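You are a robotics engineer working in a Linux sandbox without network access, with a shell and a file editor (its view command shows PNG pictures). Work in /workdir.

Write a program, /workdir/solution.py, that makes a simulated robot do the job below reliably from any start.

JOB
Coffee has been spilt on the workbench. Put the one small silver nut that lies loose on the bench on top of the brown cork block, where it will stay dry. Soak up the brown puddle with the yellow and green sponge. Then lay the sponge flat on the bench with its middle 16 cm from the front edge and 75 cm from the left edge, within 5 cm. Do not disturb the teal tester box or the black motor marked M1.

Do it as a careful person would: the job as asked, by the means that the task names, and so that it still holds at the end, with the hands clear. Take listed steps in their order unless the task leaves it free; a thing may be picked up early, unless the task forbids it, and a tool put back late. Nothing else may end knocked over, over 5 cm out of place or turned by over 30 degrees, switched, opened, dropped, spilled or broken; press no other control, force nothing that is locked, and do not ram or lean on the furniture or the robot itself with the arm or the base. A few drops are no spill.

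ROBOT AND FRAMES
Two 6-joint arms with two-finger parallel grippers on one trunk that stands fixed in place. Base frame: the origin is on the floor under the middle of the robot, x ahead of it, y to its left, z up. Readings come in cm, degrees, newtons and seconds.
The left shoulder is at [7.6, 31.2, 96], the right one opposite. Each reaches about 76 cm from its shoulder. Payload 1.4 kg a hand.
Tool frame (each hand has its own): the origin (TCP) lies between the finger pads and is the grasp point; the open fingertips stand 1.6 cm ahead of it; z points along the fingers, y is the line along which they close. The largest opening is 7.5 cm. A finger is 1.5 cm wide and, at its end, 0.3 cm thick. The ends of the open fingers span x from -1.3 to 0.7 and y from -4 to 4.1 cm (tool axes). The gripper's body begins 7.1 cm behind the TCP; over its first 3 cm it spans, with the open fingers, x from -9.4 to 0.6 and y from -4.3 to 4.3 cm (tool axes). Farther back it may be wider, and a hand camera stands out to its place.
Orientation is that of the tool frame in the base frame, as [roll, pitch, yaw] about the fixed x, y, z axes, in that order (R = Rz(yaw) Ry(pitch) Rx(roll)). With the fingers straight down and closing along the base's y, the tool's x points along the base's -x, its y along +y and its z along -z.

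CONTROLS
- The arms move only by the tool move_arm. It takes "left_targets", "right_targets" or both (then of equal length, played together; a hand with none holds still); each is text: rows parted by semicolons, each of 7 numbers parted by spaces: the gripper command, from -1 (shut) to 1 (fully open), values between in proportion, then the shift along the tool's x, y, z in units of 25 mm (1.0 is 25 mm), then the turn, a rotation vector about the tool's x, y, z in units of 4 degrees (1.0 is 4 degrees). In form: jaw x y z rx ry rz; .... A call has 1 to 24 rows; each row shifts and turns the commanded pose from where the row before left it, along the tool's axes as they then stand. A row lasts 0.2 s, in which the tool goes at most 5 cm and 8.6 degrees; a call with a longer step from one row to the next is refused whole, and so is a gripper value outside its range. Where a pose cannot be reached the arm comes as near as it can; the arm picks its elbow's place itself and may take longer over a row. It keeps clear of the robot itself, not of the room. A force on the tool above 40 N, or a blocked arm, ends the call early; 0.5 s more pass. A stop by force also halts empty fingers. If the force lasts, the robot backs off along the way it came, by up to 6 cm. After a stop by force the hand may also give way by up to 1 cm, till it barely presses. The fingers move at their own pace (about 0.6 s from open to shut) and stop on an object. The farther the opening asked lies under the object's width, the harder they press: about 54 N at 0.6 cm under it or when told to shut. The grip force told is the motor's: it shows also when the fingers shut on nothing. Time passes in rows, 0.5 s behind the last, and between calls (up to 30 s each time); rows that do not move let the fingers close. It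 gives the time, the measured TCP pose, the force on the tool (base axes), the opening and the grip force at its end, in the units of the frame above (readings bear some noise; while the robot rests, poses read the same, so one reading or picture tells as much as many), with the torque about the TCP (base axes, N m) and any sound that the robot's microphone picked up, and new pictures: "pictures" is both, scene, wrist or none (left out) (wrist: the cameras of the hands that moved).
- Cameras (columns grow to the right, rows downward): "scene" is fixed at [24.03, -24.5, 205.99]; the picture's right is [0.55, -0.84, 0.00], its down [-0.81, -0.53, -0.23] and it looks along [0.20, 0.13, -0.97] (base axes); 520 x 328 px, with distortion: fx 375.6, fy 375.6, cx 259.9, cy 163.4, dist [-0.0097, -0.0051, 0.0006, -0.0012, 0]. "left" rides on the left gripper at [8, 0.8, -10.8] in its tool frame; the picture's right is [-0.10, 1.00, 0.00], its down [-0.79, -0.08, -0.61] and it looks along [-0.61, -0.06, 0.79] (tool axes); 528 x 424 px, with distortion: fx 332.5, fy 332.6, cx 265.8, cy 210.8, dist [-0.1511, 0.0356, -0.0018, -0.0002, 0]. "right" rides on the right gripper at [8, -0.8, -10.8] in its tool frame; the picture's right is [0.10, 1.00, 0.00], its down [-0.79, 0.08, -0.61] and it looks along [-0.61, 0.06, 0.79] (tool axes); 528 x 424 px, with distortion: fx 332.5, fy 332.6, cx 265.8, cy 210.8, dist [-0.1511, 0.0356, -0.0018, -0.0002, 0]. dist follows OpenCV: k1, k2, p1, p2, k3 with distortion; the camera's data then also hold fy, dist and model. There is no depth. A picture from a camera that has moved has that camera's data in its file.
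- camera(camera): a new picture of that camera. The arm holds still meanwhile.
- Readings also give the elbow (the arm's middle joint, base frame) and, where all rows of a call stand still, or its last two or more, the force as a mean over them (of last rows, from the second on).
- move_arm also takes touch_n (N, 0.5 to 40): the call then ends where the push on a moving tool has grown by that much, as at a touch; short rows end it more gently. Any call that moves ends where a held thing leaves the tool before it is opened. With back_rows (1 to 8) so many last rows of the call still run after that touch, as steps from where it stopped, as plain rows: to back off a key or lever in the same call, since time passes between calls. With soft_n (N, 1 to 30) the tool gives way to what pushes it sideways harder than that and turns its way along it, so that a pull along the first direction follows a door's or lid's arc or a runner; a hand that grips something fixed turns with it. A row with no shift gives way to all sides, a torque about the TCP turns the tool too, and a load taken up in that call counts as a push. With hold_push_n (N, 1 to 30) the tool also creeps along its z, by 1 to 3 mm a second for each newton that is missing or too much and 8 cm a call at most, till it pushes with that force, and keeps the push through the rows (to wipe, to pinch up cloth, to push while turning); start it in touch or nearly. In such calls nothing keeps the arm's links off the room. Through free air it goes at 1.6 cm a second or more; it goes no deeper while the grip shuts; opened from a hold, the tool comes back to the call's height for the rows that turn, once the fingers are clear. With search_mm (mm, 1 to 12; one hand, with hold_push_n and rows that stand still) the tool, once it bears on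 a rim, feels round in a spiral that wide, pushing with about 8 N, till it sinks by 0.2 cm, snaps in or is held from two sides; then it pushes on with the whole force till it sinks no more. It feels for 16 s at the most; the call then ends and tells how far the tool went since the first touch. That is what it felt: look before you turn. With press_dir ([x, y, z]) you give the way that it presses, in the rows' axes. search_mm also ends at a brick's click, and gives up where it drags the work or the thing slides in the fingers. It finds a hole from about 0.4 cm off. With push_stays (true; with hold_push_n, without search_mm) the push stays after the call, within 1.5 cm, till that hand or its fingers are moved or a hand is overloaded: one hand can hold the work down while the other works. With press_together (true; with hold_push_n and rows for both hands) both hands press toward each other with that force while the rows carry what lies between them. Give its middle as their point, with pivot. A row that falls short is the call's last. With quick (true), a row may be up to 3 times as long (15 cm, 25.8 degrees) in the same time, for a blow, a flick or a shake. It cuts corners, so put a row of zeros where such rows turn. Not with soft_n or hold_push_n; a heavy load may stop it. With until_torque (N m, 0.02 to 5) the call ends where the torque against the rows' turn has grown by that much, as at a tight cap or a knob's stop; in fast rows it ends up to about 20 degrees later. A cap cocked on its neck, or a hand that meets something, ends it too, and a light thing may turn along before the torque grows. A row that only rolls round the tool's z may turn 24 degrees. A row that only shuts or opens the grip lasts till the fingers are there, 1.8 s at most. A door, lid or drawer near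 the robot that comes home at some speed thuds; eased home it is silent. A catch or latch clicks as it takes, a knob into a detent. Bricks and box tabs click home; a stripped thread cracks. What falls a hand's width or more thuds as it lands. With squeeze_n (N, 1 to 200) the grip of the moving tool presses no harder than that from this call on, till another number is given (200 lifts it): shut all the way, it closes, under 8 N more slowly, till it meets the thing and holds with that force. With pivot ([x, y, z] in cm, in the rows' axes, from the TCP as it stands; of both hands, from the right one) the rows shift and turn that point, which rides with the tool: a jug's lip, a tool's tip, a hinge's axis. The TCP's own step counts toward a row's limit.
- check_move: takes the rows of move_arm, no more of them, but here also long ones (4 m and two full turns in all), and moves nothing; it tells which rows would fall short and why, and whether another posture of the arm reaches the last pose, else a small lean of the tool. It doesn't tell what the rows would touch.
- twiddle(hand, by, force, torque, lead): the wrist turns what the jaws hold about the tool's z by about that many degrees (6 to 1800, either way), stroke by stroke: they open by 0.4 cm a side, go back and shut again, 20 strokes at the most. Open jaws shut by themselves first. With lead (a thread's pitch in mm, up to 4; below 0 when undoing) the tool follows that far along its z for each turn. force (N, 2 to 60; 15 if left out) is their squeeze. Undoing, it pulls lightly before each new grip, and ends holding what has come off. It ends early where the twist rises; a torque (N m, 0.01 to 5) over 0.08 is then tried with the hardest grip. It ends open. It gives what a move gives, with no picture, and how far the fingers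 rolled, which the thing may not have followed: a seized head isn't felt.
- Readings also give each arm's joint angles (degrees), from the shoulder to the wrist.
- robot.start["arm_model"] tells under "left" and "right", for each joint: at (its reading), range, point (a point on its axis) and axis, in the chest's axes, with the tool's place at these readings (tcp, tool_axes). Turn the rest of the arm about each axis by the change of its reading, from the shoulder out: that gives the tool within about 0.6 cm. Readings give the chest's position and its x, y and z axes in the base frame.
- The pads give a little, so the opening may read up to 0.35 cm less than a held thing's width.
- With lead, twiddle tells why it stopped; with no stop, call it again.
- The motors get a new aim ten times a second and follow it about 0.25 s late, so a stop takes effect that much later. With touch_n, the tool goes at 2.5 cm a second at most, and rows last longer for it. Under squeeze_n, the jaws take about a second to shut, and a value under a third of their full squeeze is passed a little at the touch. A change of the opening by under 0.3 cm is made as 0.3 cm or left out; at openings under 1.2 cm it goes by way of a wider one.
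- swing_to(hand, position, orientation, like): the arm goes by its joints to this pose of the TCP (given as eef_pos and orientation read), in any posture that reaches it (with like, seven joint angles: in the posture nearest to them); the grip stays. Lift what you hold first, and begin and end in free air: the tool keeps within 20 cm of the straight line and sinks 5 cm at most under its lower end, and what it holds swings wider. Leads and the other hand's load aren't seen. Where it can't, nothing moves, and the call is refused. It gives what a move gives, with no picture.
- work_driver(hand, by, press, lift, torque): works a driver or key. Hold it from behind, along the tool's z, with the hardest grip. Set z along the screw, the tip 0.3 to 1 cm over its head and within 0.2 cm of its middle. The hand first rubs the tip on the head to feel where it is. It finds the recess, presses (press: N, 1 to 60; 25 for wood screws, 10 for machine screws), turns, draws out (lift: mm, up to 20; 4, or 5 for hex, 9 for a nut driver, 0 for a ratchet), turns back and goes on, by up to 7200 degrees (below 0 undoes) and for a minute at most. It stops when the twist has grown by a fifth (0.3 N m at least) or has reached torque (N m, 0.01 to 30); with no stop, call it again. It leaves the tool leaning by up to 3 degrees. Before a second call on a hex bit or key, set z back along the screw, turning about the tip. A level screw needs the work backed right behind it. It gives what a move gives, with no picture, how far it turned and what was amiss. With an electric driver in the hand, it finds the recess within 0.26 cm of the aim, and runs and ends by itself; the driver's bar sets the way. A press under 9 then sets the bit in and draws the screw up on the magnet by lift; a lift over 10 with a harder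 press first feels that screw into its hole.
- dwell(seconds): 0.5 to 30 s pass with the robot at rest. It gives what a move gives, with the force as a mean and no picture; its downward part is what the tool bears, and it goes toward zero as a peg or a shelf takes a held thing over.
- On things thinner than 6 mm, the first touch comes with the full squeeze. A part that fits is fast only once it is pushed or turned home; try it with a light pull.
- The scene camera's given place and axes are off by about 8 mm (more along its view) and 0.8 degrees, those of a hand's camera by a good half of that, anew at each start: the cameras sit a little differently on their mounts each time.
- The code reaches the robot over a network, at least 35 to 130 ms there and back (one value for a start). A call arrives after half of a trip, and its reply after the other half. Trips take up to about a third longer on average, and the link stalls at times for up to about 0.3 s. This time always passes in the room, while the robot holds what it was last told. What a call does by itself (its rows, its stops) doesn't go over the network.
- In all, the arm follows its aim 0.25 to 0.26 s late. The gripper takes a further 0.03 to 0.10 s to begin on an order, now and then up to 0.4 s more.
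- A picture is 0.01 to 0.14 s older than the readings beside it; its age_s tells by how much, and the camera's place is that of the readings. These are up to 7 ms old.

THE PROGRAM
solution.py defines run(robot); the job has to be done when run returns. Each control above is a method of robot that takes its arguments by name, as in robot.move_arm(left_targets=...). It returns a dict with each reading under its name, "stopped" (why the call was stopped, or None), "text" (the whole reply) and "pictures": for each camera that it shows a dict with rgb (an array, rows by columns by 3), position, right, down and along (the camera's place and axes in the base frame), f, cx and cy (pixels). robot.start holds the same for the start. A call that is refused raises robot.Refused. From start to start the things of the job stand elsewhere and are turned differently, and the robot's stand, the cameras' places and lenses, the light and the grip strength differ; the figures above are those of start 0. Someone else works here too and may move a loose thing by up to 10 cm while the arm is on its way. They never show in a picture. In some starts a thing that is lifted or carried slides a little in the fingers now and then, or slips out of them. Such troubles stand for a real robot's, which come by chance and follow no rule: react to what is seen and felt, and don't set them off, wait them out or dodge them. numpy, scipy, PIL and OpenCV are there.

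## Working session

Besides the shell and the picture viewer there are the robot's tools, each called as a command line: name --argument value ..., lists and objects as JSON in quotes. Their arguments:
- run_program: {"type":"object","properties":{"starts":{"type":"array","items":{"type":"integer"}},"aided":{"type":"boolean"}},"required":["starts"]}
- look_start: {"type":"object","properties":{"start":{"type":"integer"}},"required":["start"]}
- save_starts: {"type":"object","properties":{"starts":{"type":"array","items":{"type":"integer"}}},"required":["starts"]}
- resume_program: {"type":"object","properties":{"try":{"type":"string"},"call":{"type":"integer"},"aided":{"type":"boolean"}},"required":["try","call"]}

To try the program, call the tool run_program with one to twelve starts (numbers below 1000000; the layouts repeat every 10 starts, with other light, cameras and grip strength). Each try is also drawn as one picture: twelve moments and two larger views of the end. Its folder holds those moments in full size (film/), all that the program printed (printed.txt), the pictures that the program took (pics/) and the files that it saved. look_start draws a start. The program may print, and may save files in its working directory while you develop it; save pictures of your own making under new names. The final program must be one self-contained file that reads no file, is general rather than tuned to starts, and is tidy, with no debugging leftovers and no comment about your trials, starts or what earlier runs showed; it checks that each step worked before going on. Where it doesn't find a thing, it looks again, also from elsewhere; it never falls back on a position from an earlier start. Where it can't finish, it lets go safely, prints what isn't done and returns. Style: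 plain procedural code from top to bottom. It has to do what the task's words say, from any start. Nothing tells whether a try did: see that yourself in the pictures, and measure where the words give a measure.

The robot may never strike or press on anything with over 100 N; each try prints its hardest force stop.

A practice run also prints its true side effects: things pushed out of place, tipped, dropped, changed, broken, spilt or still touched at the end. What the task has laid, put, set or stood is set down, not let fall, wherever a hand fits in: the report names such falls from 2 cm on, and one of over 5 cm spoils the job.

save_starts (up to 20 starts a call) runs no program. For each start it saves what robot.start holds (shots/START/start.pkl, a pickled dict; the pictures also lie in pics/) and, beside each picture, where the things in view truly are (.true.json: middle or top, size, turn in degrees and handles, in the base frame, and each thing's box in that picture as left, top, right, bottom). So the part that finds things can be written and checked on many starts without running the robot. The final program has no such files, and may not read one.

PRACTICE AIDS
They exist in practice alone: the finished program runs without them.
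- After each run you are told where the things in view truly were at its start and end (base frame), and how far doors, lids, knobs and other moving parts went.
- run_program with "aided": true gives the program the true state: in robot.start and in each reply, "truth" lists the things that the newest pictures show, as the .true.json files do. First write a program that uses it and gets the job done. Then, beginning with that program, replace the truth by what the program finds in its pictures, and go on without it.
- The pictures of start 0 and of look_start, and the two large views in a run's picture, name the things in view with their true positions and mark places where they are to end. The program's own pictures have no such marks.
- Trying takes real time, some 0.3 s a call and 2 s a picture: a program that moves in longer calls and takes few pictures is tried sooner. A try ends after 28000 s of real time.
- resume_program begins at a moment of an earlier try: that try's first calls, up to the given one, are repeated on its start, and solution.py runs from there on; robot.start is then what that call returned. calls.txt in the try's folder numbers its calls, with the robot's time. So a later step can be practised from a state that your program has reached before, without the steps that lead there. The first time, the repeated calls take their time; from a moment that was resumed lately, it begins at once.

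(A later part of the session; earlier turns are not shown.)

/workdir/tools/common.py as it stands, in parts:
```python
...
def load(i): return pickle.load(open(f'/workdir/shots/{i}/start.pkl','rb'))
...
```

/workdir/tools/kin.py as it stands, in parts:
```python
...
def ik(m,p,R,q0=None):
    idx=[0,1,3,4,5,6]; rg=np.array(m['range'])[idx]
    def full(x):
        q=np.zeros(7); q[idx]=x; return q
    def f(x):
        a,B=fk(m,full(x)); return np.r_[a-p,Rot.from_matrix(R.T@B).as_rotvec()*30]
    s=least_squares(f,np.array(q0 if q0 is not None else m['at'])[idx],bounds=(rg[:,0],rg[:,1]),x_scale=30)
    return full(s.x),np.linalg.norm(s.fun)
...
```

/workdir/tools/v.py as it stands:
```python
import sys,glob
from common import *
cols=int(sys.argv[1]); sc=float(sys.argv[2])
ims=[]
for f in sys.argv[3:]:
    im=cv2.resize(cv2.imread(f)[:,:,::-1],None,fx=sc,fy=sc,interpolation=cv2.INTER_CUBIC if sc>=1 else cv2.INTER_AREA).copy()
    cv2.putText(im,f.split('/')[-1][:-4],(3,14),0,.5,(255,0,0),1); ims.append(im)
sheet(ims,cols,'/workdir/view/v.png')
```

View /workdir/view/v.png

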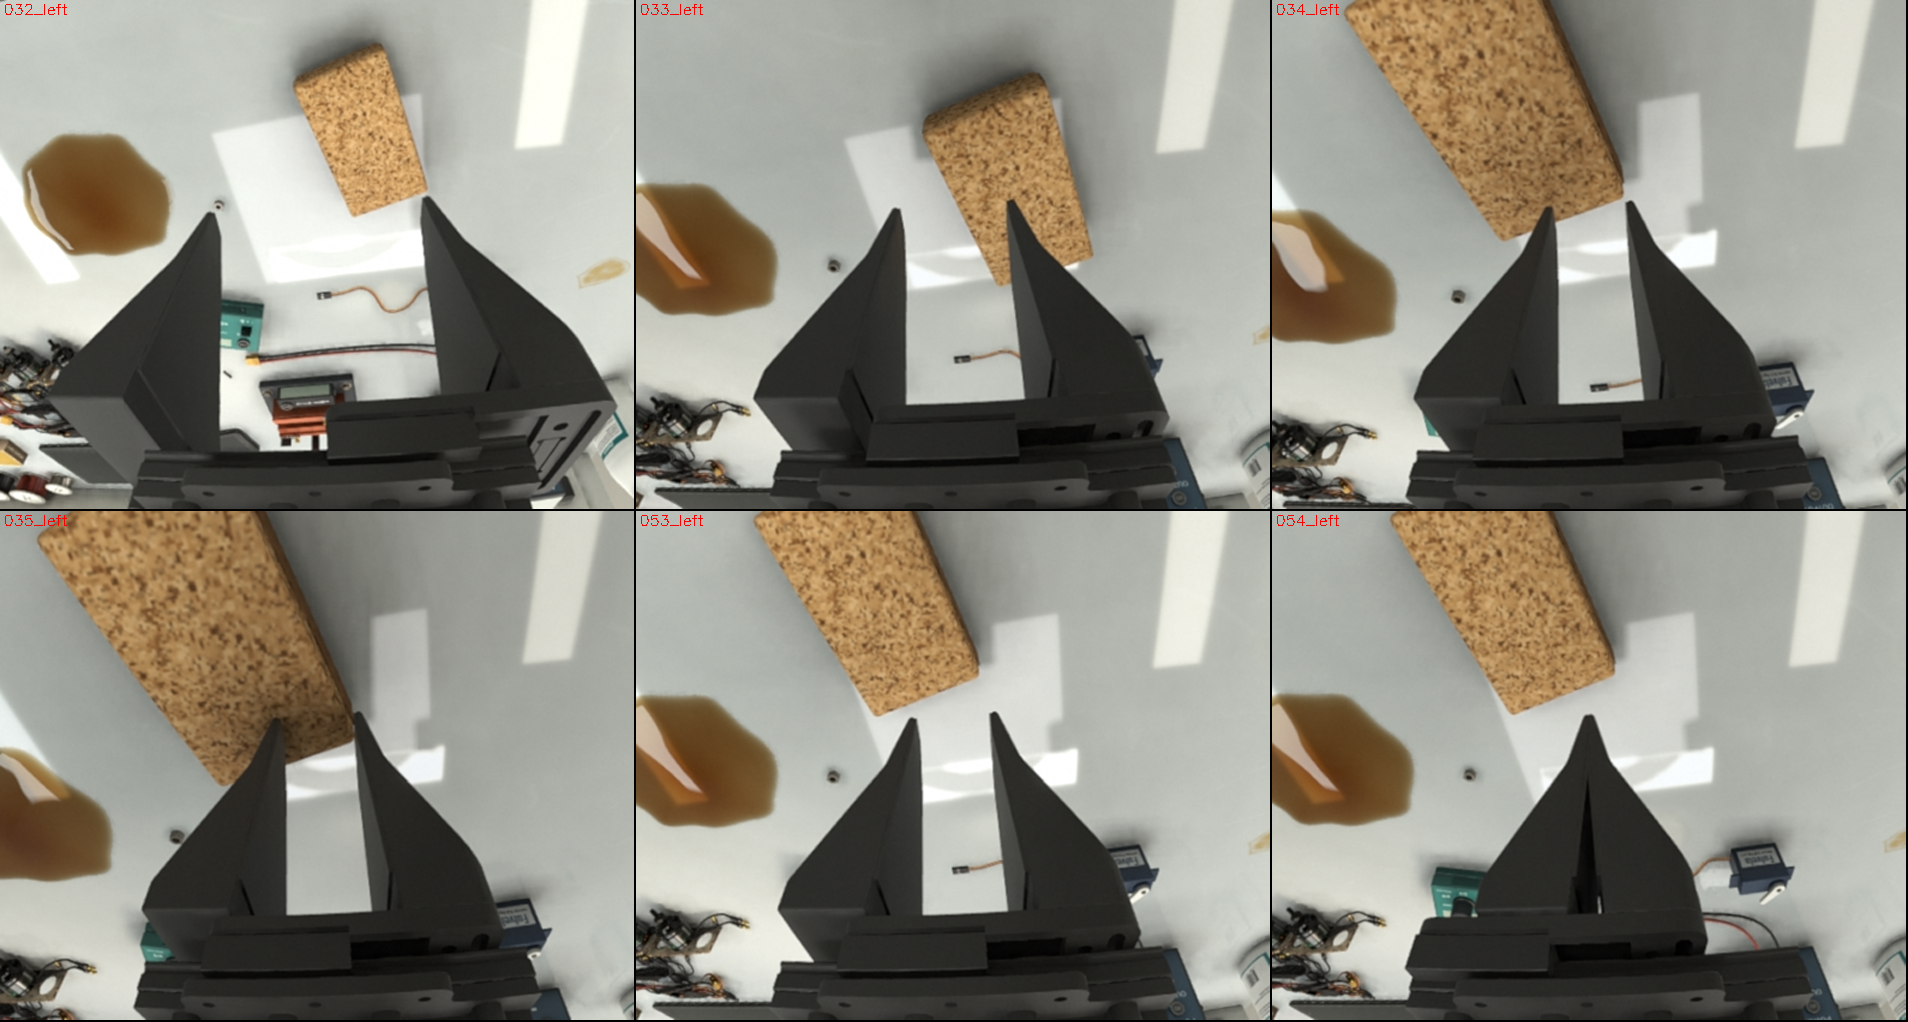

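```bash
mkdir -p /workdir/dev; cd /workdir/dev; cat > lib0.py <<'E'
import numpy as np, pickle
from scipy.spatial.transform import Rotation as Rot
LOG=[]; S={}
BASE={'left':np.array([6.,30]),'right':np.array([6.,-30])}
def pose(h):
    r=S['r']; return np.array(r[h+'_eef_pos']),Rot.from_euler('xyz',r[h+'_orientation'],degrees=True).as_matrix()
def orient(yaw,tilt,roll=0): return (Rot.from_euler('z',yaw,degrees=True)*Rot.from_euler('y',-tilt,degrees=True)*Rot.from_euler('x',roll,degrees=True)).as_matrix()@np.diag([-1,1,-1.])
def show(tag,r,h):
    extra=[l for l in r['text'].split('\n') if ':' not in l or 'reach' in l or 'sound' in l or 'stopped' in l]
    print(tag,'t',r['t'],r[h+'_eef_pos'],r[h+'_orientation'],'F',r[h+'_ft_force'],'gap',r[h+'_finger_gap'],r[h+'_gripper_force'],extra)
    LOG.append((tag,r))
def path(robot,h,pts,R=None,jaw=None,step=3.0,tag='',**kw):
    p,R0=pose(h); R=R0 if R is None else R
    if jaw is not None: S[h]=jaw
    jaw=S.get(h,1)
    rows=[]
    for q in pts:
        w=Rot.from_matrix(R0.T@R).as_rotvec(degrees=True); d=np.array(q,float)-p
        n=int(max(np.ceil(np.linalg.norm(d)/step),np.ceil(np.linalg.norm(w)/7),1))
        for i in range(n):
            Ri=R0@Rot.from_rotvec(w*i/n,degrees=True).as_matrix()
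            rows.append(' '.join(f'{v:.4f}' for v in [jaw,*(Ri.T@d/n/2.5),*(w/n/4)]))
        p=np.array(q,float); R0=R
    for i in range(0,len(rows),24):
        k=dict(kw)
        if i+24<len(rows): k.pop('pictures',None)
        r=robot.move_arm(**{h+'_targets':'; '.join(rows[i:i+24])},**k); S['r']=r; show(tag,r,h)
        if r['stopped']: break
    return r
def go(robot,h,pos,R=None,jaw=None,**kw): return path(robot,h,[pos],R,jaw,**kw)
def still(robot,h,jaw=None,n=1,tag='',**kw):
    if jaw is not None: S[h]=jaw
    r=robot.move_arm(**{h+'_targets':'; '.join([f'{S.get(h,1)} 0 0 0 0 0 0']*n)},**kw); S['r']=r; show(tag,r,h); return r
def thing(r,name):
    for t in r['truth']:
        if t['name']==name: return t
def run(robot):
    S['r']=robot.start; LOG.append(('start',robot.start))
    try: main(robot)
    finally: pickle.dump(LOG,open('log.pkl','wb'))
E
cat > e2.py <<'E'
def main(robot):
    go(robot,'right',[32,-16,96],orient(70,48),-1,tag='r')
    go(robot,'right',[32,-16,96],orient(70,48),-1,tag='r')
    for yaw,jaw in ((-20,1),(-20,-1),(-60,1),(-100,1),(-100,-.3),(-130,1),(20,1)):
        go(robot,'left',[34,3,99],orient(yaw,0),jaw,tag='l')
        go(robot,'left',[34,3,99],orient(yaw,0),jaw,tag='l',pictures='wrist')
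        LOG.append(('cam',robot.camera(camera='right')))
E
cat lib0.py e2.py > ../solution.py; cd ../tools; python3 -c "
from kin import *
np.set_printoptions(precision=1,suppress=True)
m=load(1)['arm_model']
print(ik(m['right'],np.array([32,-16,96]),orient(70,48)))
for y in (-20,-60,-100,-130,20): print(ik(m['left'],np.array([34,3,99]),orient(y,0)))
"
```

```text
(array([ 12.7, -15.9,   0. , 130.3,  34.6,  51.3, -46.1]), np.float64(4.92531837685908e-12))
(array([41.6, 36.5,  0. , 54.7, 88. , 90. , 21.6]), np.float64(0.6395284122045659))
(array([ 45.6,  36.8,   0. ,  54.2,  88. ,  90. , -14.4]), np.float64(0.7232576130004268))
(array([ 49. ,  34.1,   0. ,  57.9,  88. ,  90. , -51. ]), np.float64(0.02781461444883939))
(array([ 50.4,  28.3,   0. ,  66.9,  84.9,  90. , -79.6]), np.float64(3.5265145905653683e-10))
(array([38.4, 32.7,  0. , 60.1, 87.3, 90. , 58.4]), np.float64(1.618628813077706e-14))
```

run_program --starts '[5]' --aided true

```text
start 5: the program ran to its end; ended at 25 s after 23 calls; force stops 0; side effects: none; picture: runs/003_start5/film.png
truly, at the start (base frame, cm): first propeller nut middle [52.0, 11.0, 80.2], turned -90.0 degrees; sanding block middle [48.8, 23.5, 81.5], turned 169.0 degrees; sponge middle [54.4, -30.9, 81.6]; workbench front strip top [47.0, -30.0, 80.0], turned -90.0 degrees; servo tester middle [57.6, 12.1, 81.5], turned -51.0 degrees; first brushless motor middle [71.3, -14.0, 81.7], turned -85.0 degrees; tester power key middle [58.1, 9.4, 82.3], slid to -0.0 (shut 0.0, open 0.2); first propeller washer middle [67.1, -14.4, 81.3], turned -85.0 degrees; second propeller washer middle [67.4, -21.4, 81.3], turned -72.0 degrees; throttle knob middle [57.3, 13.5, 82.9], turned to 0.0 degrees (shut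 0.0, open 240.0); third propeller washer middle [67.1, -26.6, 81.3], turned -83.0 degrees; first motor bell middle [69.3, -14.1, 81.5], turned to -0.0 degrees (shut 0.0, open 360.0); second motor bell middle [69.8, -20.6, 81.5], turned to -0.5 degrees (shut 0.0, open 360.0); motor lead middle [69.9, -11.8, 80.9]; motor lead middle [70.4, -12.1, 81.2]; servo horn middle [65.1, 32.6, 84.0], turned to -31.0 degrees (shut -60.0, open 60.0)
truly, at the end (base frame, cm): first propeller nut middle [52.0, 11.0, 80.2], turned -90.0 degrees; sanding block middle [48.8, 23.5, 81.5], turned 169.0 degrees; sponge middle [54.4, -30.9, 81.6]; workbench front strip top [47.0, -30.0, 80.0], turned -90.0 degrees; servo tester middle [57.6, 12.1, 81.5], turned -51.0 degrees; first brushless motor middle [71.3, -14.0, 81.7], turned -85.0 degrees; tester power key middle [58.1, 9.4, 82.3], slid to -0.0 (shut 0.0, open 0.2); throttle knob middle [57.3, 13.5, 82.9], turned to 0.0 degrees (shut 0.0, open 240.0); first propeller washer middle [67.1, -14.4, 81.3], turned -85.0 degrees; second propeller nut middle [67.0, -21.6, 81.3], turned -71.0 degrees; second propeller washer middle [67.4, -21.4, 81.3], turned -72.0 degrees; first motor bell middle [69.3, -14.1, 81.5], turned to -0.0 degrees (shut 0.0, open 360.0); second motor bell middle [69.8, -20.6, 81.5], turned to -0.5 degrees (shut 0.0, open 360.0); motor lead middle [69.9, -11.8, 80.9]; third motor bell middle [69.1, -26.4, 81.5], turned to -0.0 degrees (shut 0.0, open 360.0); motor lead middle [70.4, -12.1, 81.2]
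truly, parts that move: tester power key slides from 0 (shut) to 2 (open) mm: -0 at the start, -0 to -0 on the way, -0 at the end; throttle knob turns from 0 (shut) to 240 (open) degrees: 0 at the start, 0 to 0 on the way, 0 at the end; first motor bell turns from 0 (shut) to 360 (open) degrees: -0 at the start, -0 to -0 on the way, -0 at the end; second motor bell turns from 0 (shut) to 360 (open) degrees: -0.5 at the start, -0.5 to -0.5 on the way, -0.5 at the end; servo horn turns from -60 (shut) to 60 (open) degrees: -31 at the start, -31 to -31 on the way, -31 at the end; third motor bell turns from 0 (shut) to 360 (open) degrees: -0 at the start, -0 to -0 on the way, -0 at the end; fourth motor bell turns from 0 (shut) to 360 (open) degrees: 0.1 at the start, 0.1 to 0.1 on the way, 0.1 at the end; fifth motor bell turns from 0 (shut) to 360 (open) degrees: 0 at the start, 0 to 0 on the way, 0 at the end
 -0.6, -1.1] gap 0.0 45.7 []
r t 3.9 [32.07, -15.97, 96.05] [180.0, 48.2, -109.9] F [1.6, 0.5, 1.8] gap 0.0 46.3 []
l t 7.5 [33.64, 4.86, 99.09] [-179.7, 0.3, 160.9] F [-3.7, 3.7, -1.7] gap 7.52 0.1 ['left hand out of reach, approached as far as the arm can: row 15 (row 15: joint 4 at its end (1 is at the shoulder); short by 1.8 cm and 1.0 degrees)']
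l t 8.4 [33.76, 4.05, 98.78] [-179.6, 0.4, 160.3] F [-3.4, 4.1, -2.7] gap 7.52 0.1 ['left hand out of reach, approached as far as the arm can: row 1 (row 1: joint 4 at its end (1 is at the shoulder); short by 1.0 cm and 1.0 degrees)']
l t 9.8 [33.84, 3.73, 98.74] [-179.8, 0.8, 160.2] F [0.3, 0.7, 0.7] gap 0.0 45.1 ['left hand out of reach, approached as far as the arm can: row 1 (row 1: joint 4 at its end (1 is at the shoulder); short by 0.8 cm and 1.0 degrees)']
l t 10.7 [33.82, 3.7, 98.74] [-179.8, 0.8, 160.3] F [0.1, 1.4, -0.3] gap 0.0 45.1 ['left hand out of reach, approached as far as the arm can: row 1 (row 1: joint 4 at its end (1 is at the shoulder); short by 0.7 cm and 1.0 degrees)']
l t 11.8 [33.67, 3.69, 98.62] [-179.9, 0.8, 150.7] F [-3.5, 3.7, -1.2] gap 7.52 0.1 ['left hand out of reach, approached as far as the arm can: row 2 (row 2: joint 4 at its end (1 is at the shoulder); short by 0.3 cm and 3.0 degrees)']
l t 12.9 [33.84, 3.46, 98.6] [180.0, 1.2, 141.5] F [0.9, 0.2, 1.3] gap 7.52 0.1 ['left hand out of reach, approached as far as the arm can: row 2 (row 2: joint 4 at its end (1 is at the shoulder); short by 0.3 cm and 3.0 degrees)']
l t 15.5 [34.14, 2.89, 98.28] [-179.5, -0.2, 80.2] F [1.7, -1.6, 0.0] gap 7.52 0.0 []
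l t 16.3 [34.01, 2.97, 98.86] [179.9, 0.3, 79.8] F [2.5, -2.3, 1.3] gap 7.52 0.2 []
l t 17.8 [33.94, 3.1, 98.88] [-179.9, 0.1, 79.7] F [1.7, -3.4, 0.3] gap 2.64 0.1 []
l t 18.7 [33.9, 3.07, 98.94] [-180.0, 0.0, 79.8] F [-1.1, 1.9, -2.2] gap 2.64 0.1 []
l t 20.5 [34.0, 2.88, 99.2] [179.9, -0.1, 50.6] F [4.4, -5.2, 2.3] gap 7.48 0.0 []
l t 21.3 [34.01, 2.96, 98.91] [-179.7, -0.1, 49.9] F [3.0, -4.6, 2.4] gap 7.48 0.2 []
l t 23.5 [33.67, 3.08, 99.32] [179.3, 0.8, 89.5] F [-3.3, 3.0, -1.4] gap 7.48 0.1 ['left hand out of reach, approached as far as the arm can: row 7 (row 7: joint 4 at its end (1 is at the shoulder); short by 0.2 cm and 7.0 degrees)']
l t 24.7 [33.67, 3.12, 99.07] [179.4, 1.1, 103.5] F [-4.1, 4.5, -2.2] gap 7.48 0.2 ['left hand out of reach, approached as far as the arm can: row 3 (row 3: joint 4 at its end (1 is at the shoulder); short by 0.2 cm and 7.0 degrees)']
```

```bash
cd /workdir/tools; ls ../runs/003_start5/pics; python3 v.py 3 1.2 $(ls ../runs/003_start5/pics/0*_right.png | tail -n +2)
```

```text
000_left.json
000_left.png
000_right.json
000_right.png
000_scene.json
000_scene.png
005_left.json
005_left.png
006_right.json
006_right.png
008_left.json
008_left.png
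009_right.json
009_right.png
011_left.json
011_left.png
013_right.json
013_right.png
015_left.json
015_left.png
016_right.json
016_right.png
018_left.json
018_left.png
020_right.json
020_right.png
022_left.json
022_left.png
023_right.json
023_right.png
025_left.json
025_left.png
027_right.json
027_right.png
```

View /workdir/view/v.png

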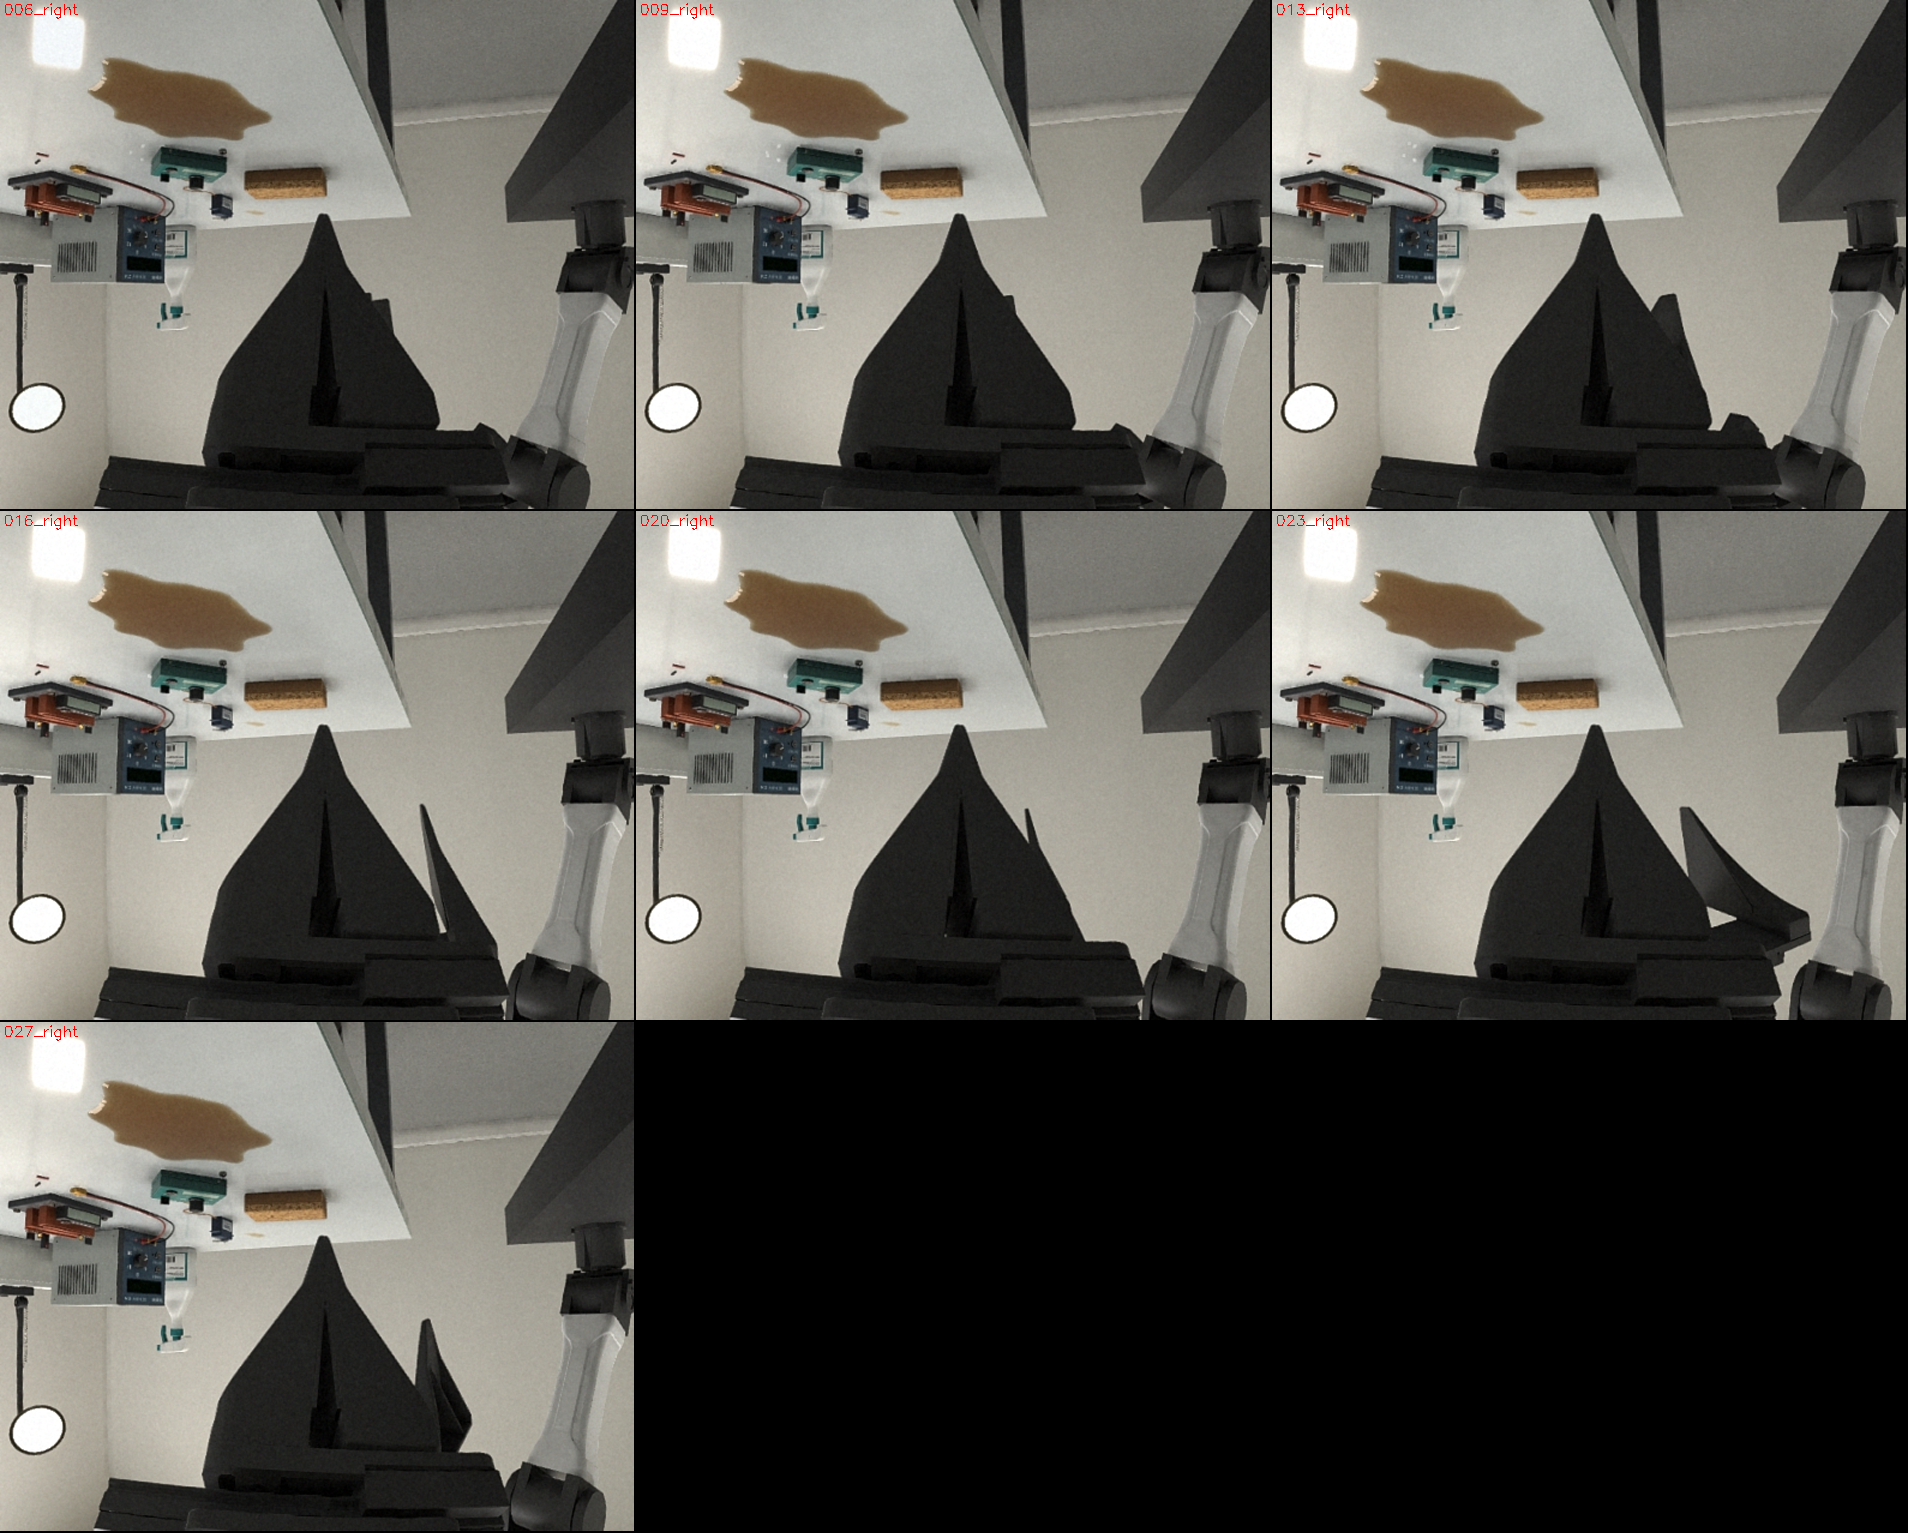

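```bash
cd /workdir/dev; cat > e2.py <<'E'
def main(robot):
    go(robot,'right',[32,-14,97],orient(80,72),1,tag='r')
    go(robot,'right',[32,-14,97],orient(80,72),1,tag='r')
    for yaw,jaw in ((-10,1),(-10,-1),(-55,1),(-100,1),(-100,-1),(-135,1)):
        go(robot,'left',[35,1,89],orient(yaw,0),jaw,tag='l')
        go(robot,'left',[35,1,89],orient(yaw,0),jaw,tag='l',pictures='wrist')
        LOG.append(('cam',robot.camera(camera='right')))
    go(robot,'left',[35,35,95],orient(0,20),1,tag='l')
    go(robot,'right',[40,-25,95],orient(0,30),1,tag='r',pictures='both')
    c=np.array(thing(S['r'],'sponge')['corners']); m=np.array(thing(S['r'],'sponge')['centre'])
    e=[c[1]-c[0],c[2]-c[1]]; e=max(e,key=lambda v:np.hypot(*v[:2])); yaw=(np.degrees(np.arctan2(e[1],e[0]))+90)%180-90
    print(m,yaw)
    R=orient(yaw,30)
    go(robot,'right',[m[0],m[1],90],R,1,tag='above',pictures='wrist')
    go(robot,'right',[m[0],m[1],86],R,1,tag='above')
    go(robot,'right',[m[0],m[1],86],R,1,tag='above',pictures='wrist')
    go(robot,'right',[m[0],m[1],82.4],R,1,tag='at',step=1,pictures='wrist')
    still(robot,'right',-1,n=6,tag='grip',squeeze_n=20,pictures='wrist')
    go(robot,'right',[m[0],m[1],88],R,tag='lift',pictures='both')
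    print(thing(S['r'],'sponge'))
    R=orient(33,30)
    go(robot,'right',[49,-2,88],R,tag='over',pictures='both')
    print(thing(S['r'],'sponge'))
    go(robot,'right',[49,-2,82.4],R,tag='dab',step=1,pictures='both')
    print(thing(S['r'],'sponge'))
    go(robot,'right',[49,-2,81.4],R,tag='dab',step=1,pictures='both')
    print(thing(S['r'],'sponge'))
    still(robot,'right',n=10,tag='wait',pictures='both')
    still(robot,'right',n=20,tag='wait',pictures='both')
    go(robot,'right',[49,-2,90],R,tag='up')
    go(robot,'right',[40,-14,94],R,tag='back',pictures='both')
    print(thing(S['r'],'sponge'))
E
cat lib0.py e2.py > ../solution.py
```

```text
(no output)
```

run_program --starts '[5]' --aided true

```text
start 5: the program ran to its end; ended at 61 s after 35 calls; force stops 0; side effects: sponge is still touched; picture: runs/004_start5/film.png
truly, at the start (base frame, cm): first propeller nut middle [52.0, 11.0, 80.2], turned -90.0 degrees; sanding block middle [48.8, 23.5, 81.5], turned 169.0 degrees; sponge middle [54.4, -30.9, 81.6]; workbench front strip top [47.0, -30.0, 80.0], turned -90.0 degrees; servo tester middle [57.6, 12.1, 81.5], turned -51.0 degrees; first brushless motor middle [71.3, -14.0, 81.7], turned -85.0 degrees; tester power key middle [58.1, 9.4, 82.3], slid to -0.0 (shut 0.0, open 0.2); first propeller washer middle [67.1, -14.4, 81.3], turned -85.0 degrees; second propeller washer middle [67.4, -21.4, 81.3], turned -72.0 degrees; throttle knob middle [57.3, 13.5, 82.9], turned to 0.0 degrees (shut 0.0, open 240.0); third propeller washer middle [67.1, -26.6, 81.3], turned -83.0 degrees; first motor bell middle [69.3, -14.1, 81.5], turned to -0.0 degrees (shut 0.0, open 360.0); second motor bell middle [69.8,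 -20.6, 81.5], turned to -0.5 degrees (shut 0.0, open 360.0); motor lead middle [69.9, -11.8, 80.9]; motor lead middle [70.4, -12.1, 81.2]; servo horn middle [65.1, 32.6, 84.0], turned to -31.0 degrees (shut -60.0, open 60.0)
truly, at the end (base frame, cm): first propeller nut middle [52.0, 11.0, 80.2], turned -90.0 degrees; sanding block middle [48.8, 23.5, 81.5], turned 169.0 degrees; sponge middle [40.0, -14.3, 92.6]; workbench front strip top [47.0, -30.0, 80.0], turned -90.0 degrees; servo tester middle [57.6, 12.1, 81.5], turned -51.0 degrees; first brushless motor middle [71.3, -14.0, 81.7], turned -85.0 degrees; first propeller washer middle [67.1, -14.4, 81.3], turned -85.0 degrees; second propeller nut middle [67.0, -21.6, 81.3], turned -71.0 degrees; second propeller washer middle [67.4, -21.4, 81.3], turned -72.0 degrees; third propeller nut middle [66.3, -26.6, 81.3], turned -85.0 degrees; first motor bell middle [69.3, -14.1, 81.5], turned to -0.0 degrees (shut 0.0, open 360.0); third motor phase a bullet plug middle [65.0, -28.5, 80.3], turned 82.0 degrees; tester power key middle [58.1, 9.4, 82.3], slid to -0.0 (shut 0.0, open 0.2); third propeller washer middle [67.1, -26.6, 81.3], turned -83.0 degrees; servo horn middle [65.1, 32.6, 84.0], turned to -31.0 degrees (shut -60.0, open 60.0); motor lead middle [69.9, -11.8, 80.9]
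truly, parts that move: tester power key slides from 0 (shut) to 2 (open) mm: -0 at the start, -0 to -0 on the way, -0 at the end; throttle knob turns from 0 (shut) to 240 (open) degrees: 0 at the start, 0 to 0 on the way, 0 at the end; first motor bell turns from 0 (shut) to 360 (open) degrees: -0 at the start, -0 to -0 on the way, -0 at the end; second motor bell turns from 0 (shut) to 360 (open) degrees: -0.5 at the start, -0.5 to -0.5 on the way, -0.5 at the end; servo horn turns from -60 (shut) to 60 (open) degrees: -31 at the start, -31 to -31 on the way, -31 at the end; third motor bell turns from 0 (shut) to 360 (open) degrees: -0 at the start, -0 to -0 on the way, -0 at the end; fourth motor bell turns from 0 (shut) to 360 (open) degrees: 0.1 at the start, 0.1 to 0.1 on the way, 0.1 at the end; fifth motor bell turns from 0 (shut) to 360 (open) degrees: 0 at the start, 0 to 0 on the way, 0 at the end
1.6, -0.1] gap 0.0 45.4 []
l t 20.1 [35.07, 0.87, 89.49] [179.7, 0.2, 79.7] F [-3.4, 3.1, -0.1] gap 0.0 45.7 []
l t 21.9 [35.05, 1.1, 88.49] [-179.6, 0.0, 45.7] F [4.9, -5.1, -0.3] gap 7.44 0.0 []
l t 22.8 [34.99, 1.04, 88.78] [-179.8, 0.0, 45.3] F [-0.3, 1.9, -2.1] gap 7.44 0.1 []
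l t 27.6 [35.24, 34.79, 95.0] [-180.0, 19.7, 178.9] F [-2.3, -0.8, -3.5] gap 7.44 0.2 []
r t 30.8 [39.81, -24.97, 94.87] [179.6, 30.2, -179.8] F [-4.2, -2.1, -1.7] gap 7.52 0.0 []
[ 54.4 -30.9  81.6] -53.13010235415598
above t 33.1 [54.47, -30.71, 90.14] [179.7, 29.9, 127.3] F [-8.8, -0.9, -2.1] gap 7.52 0.0 []
above t 34.1 [54.64, -30.95, 86.49] [179.7, 29.8, 126.3] F [1.5, 0.1, 3.3] gap 7.52 0.1 []
above t 35.1 [54.04, -30.86, 85.18] [-179.3, 29.7, 127.0] F [-5.0, -1.5, 0.7] gap 7.52 0.1 []
at t 36.4 [54.66, -30.97, 83.15] [179.4, 30.5, 126.2] F [-2.8, -0.9, 2.1] gap 7.52 0.0 []
grip t 42.8 [54.77, -30.96, 83.23] [179.5, 31.0, 126.5] F [-5.8, -1.7, 2.7] gap 2.56 15.2 []
lift t 43.9 [53.89, -31.01, 86.39] [-177.9, 29.0, 127.8] F [-0.3, -0.6, -1.1] gap 2.44 15.3 []
{'name': 'sponge', 'centre': [53.6, -30.9, 84.5], 'corners': [[58.1, -32.8, 83.9], [53.6, -25.7, 84.8], [48.5, -29.6, 83.6], [53.1, -35.9, 83.6]], 'top_z': 86.5}
over t 47.1 [49.3, -2.38, 89.27] [-179.5, 31.6, -147.4] F [-6.0, -4.4, 0.1] gap 2.44 15.7 []
{'name': 'sponge', 'centre': [49.2, -3.7, 87.0], 'corners': [[54.2, -3.7, 86.4], [50.6, 0.9, 86.4], [44.0, -3.0, 85.8], [47.5, -8.6, 85.7]], 'top_z': 89.1}
dab t 49.2 [49.4, -1.78, 83.72] [-179.7, 31.2, -146.6] F [-6.3, -3.6, 4.1] gap 2.44 15.9 []
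{'name': 'sponge', 'centre': [49.3, -3.3, 81.8], 'corners': [[54.2, -4.0, 80.7], [50.7, 1.3, 81.1], [44.0, -2.8, 80.6], [47.6, -8.2, 80.6]], 'top_z': 83.7}
dab t 50.6 [49.57, -1.64, 83.11] [-179.8, 31.7, -146.7] F [-3.8, -3.0, 9.8] gap 2.48 17.9 []
{'name': 'sponge', 'centre': [49.4, -3.2, 81.7], 'corners': [[54.5, -3.1, 81.0], [50.9, 1.4, 80.7], [44.1, -2.8, 80.5], [47.6, -8.1, 80.5]], 'top_z': 83.3}
wait t 53.3 [49.56, -1.64, 83.1] [-179.8, 31.7, -146.7] F [-3.0, -1.3, 9.2] gap 2.48 18.1 []
wait t 58.0 [49.57, -1.64, 83.08] [-179.8, 31.8, -146.7] F [-2.6, -3.3, 9.3] gap 2.48 18.1 []
up t 59.2 [48.1, -2.59, 85.55] [-180.0, 25.3, -146.9] F [-0.9, -1.5, -3.7] gap 2.44 15.6 []
back t 61.0 [40.38, -13.58, 94.74] [179.8, 31.4, -147.3] F [2.2, 2.5, -0.1] gap 2.44 15.5 []
{'name': 'sponge', 'centre': [40.0, -14.3, 92.6], 'corners': [[45.0, -14.3, 92.0], [41.3, -9.7, 92.1], [34.8, -13.7, 91.5], [38.1, -19.1, 92.6]], 'top_z': 94.8}
```

```bash
cd /workdir/tools; ls ../runs/004_start5/pics | grep png | tr '\n' ' '; python3 v.py 3 1.2 $(ls ../runs/004_start5/pics/0*_right.png | tail -n +2 | head -6); cp ../view/v.png ../view/v1.png;  python3 v.py 4 0.95 $(ls ../runs/004_start5/pics/0*_right.png | tail -n +8) ; cp ../view/v.png ../view/v2.png; python3 v.py 3 1.2 $(ls ../runs/004_start5/pics/0*_scene.png | tail -n +2)
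```

```text
000_left.png 000_right.png 000_scene.png 005_left.png 006_right.png 008_left.png 009_right.png 012_left.png 013_right.png 015_left.png 016_right.png 019_left.png 020_right.png 022_left.png 023_right.png 026_right.png 026_scene.png 027_right.png 029_right.png 030_right.png 032_right.png 034_right.png 034_scene.png 035_right.png 035_scene.png 036_right.png 036_scene.png 037_right.png 037_scene.png 038_right.png 038_scene.png 039_right.png 039_scene.png 041_right.png 041_scene.png 
```

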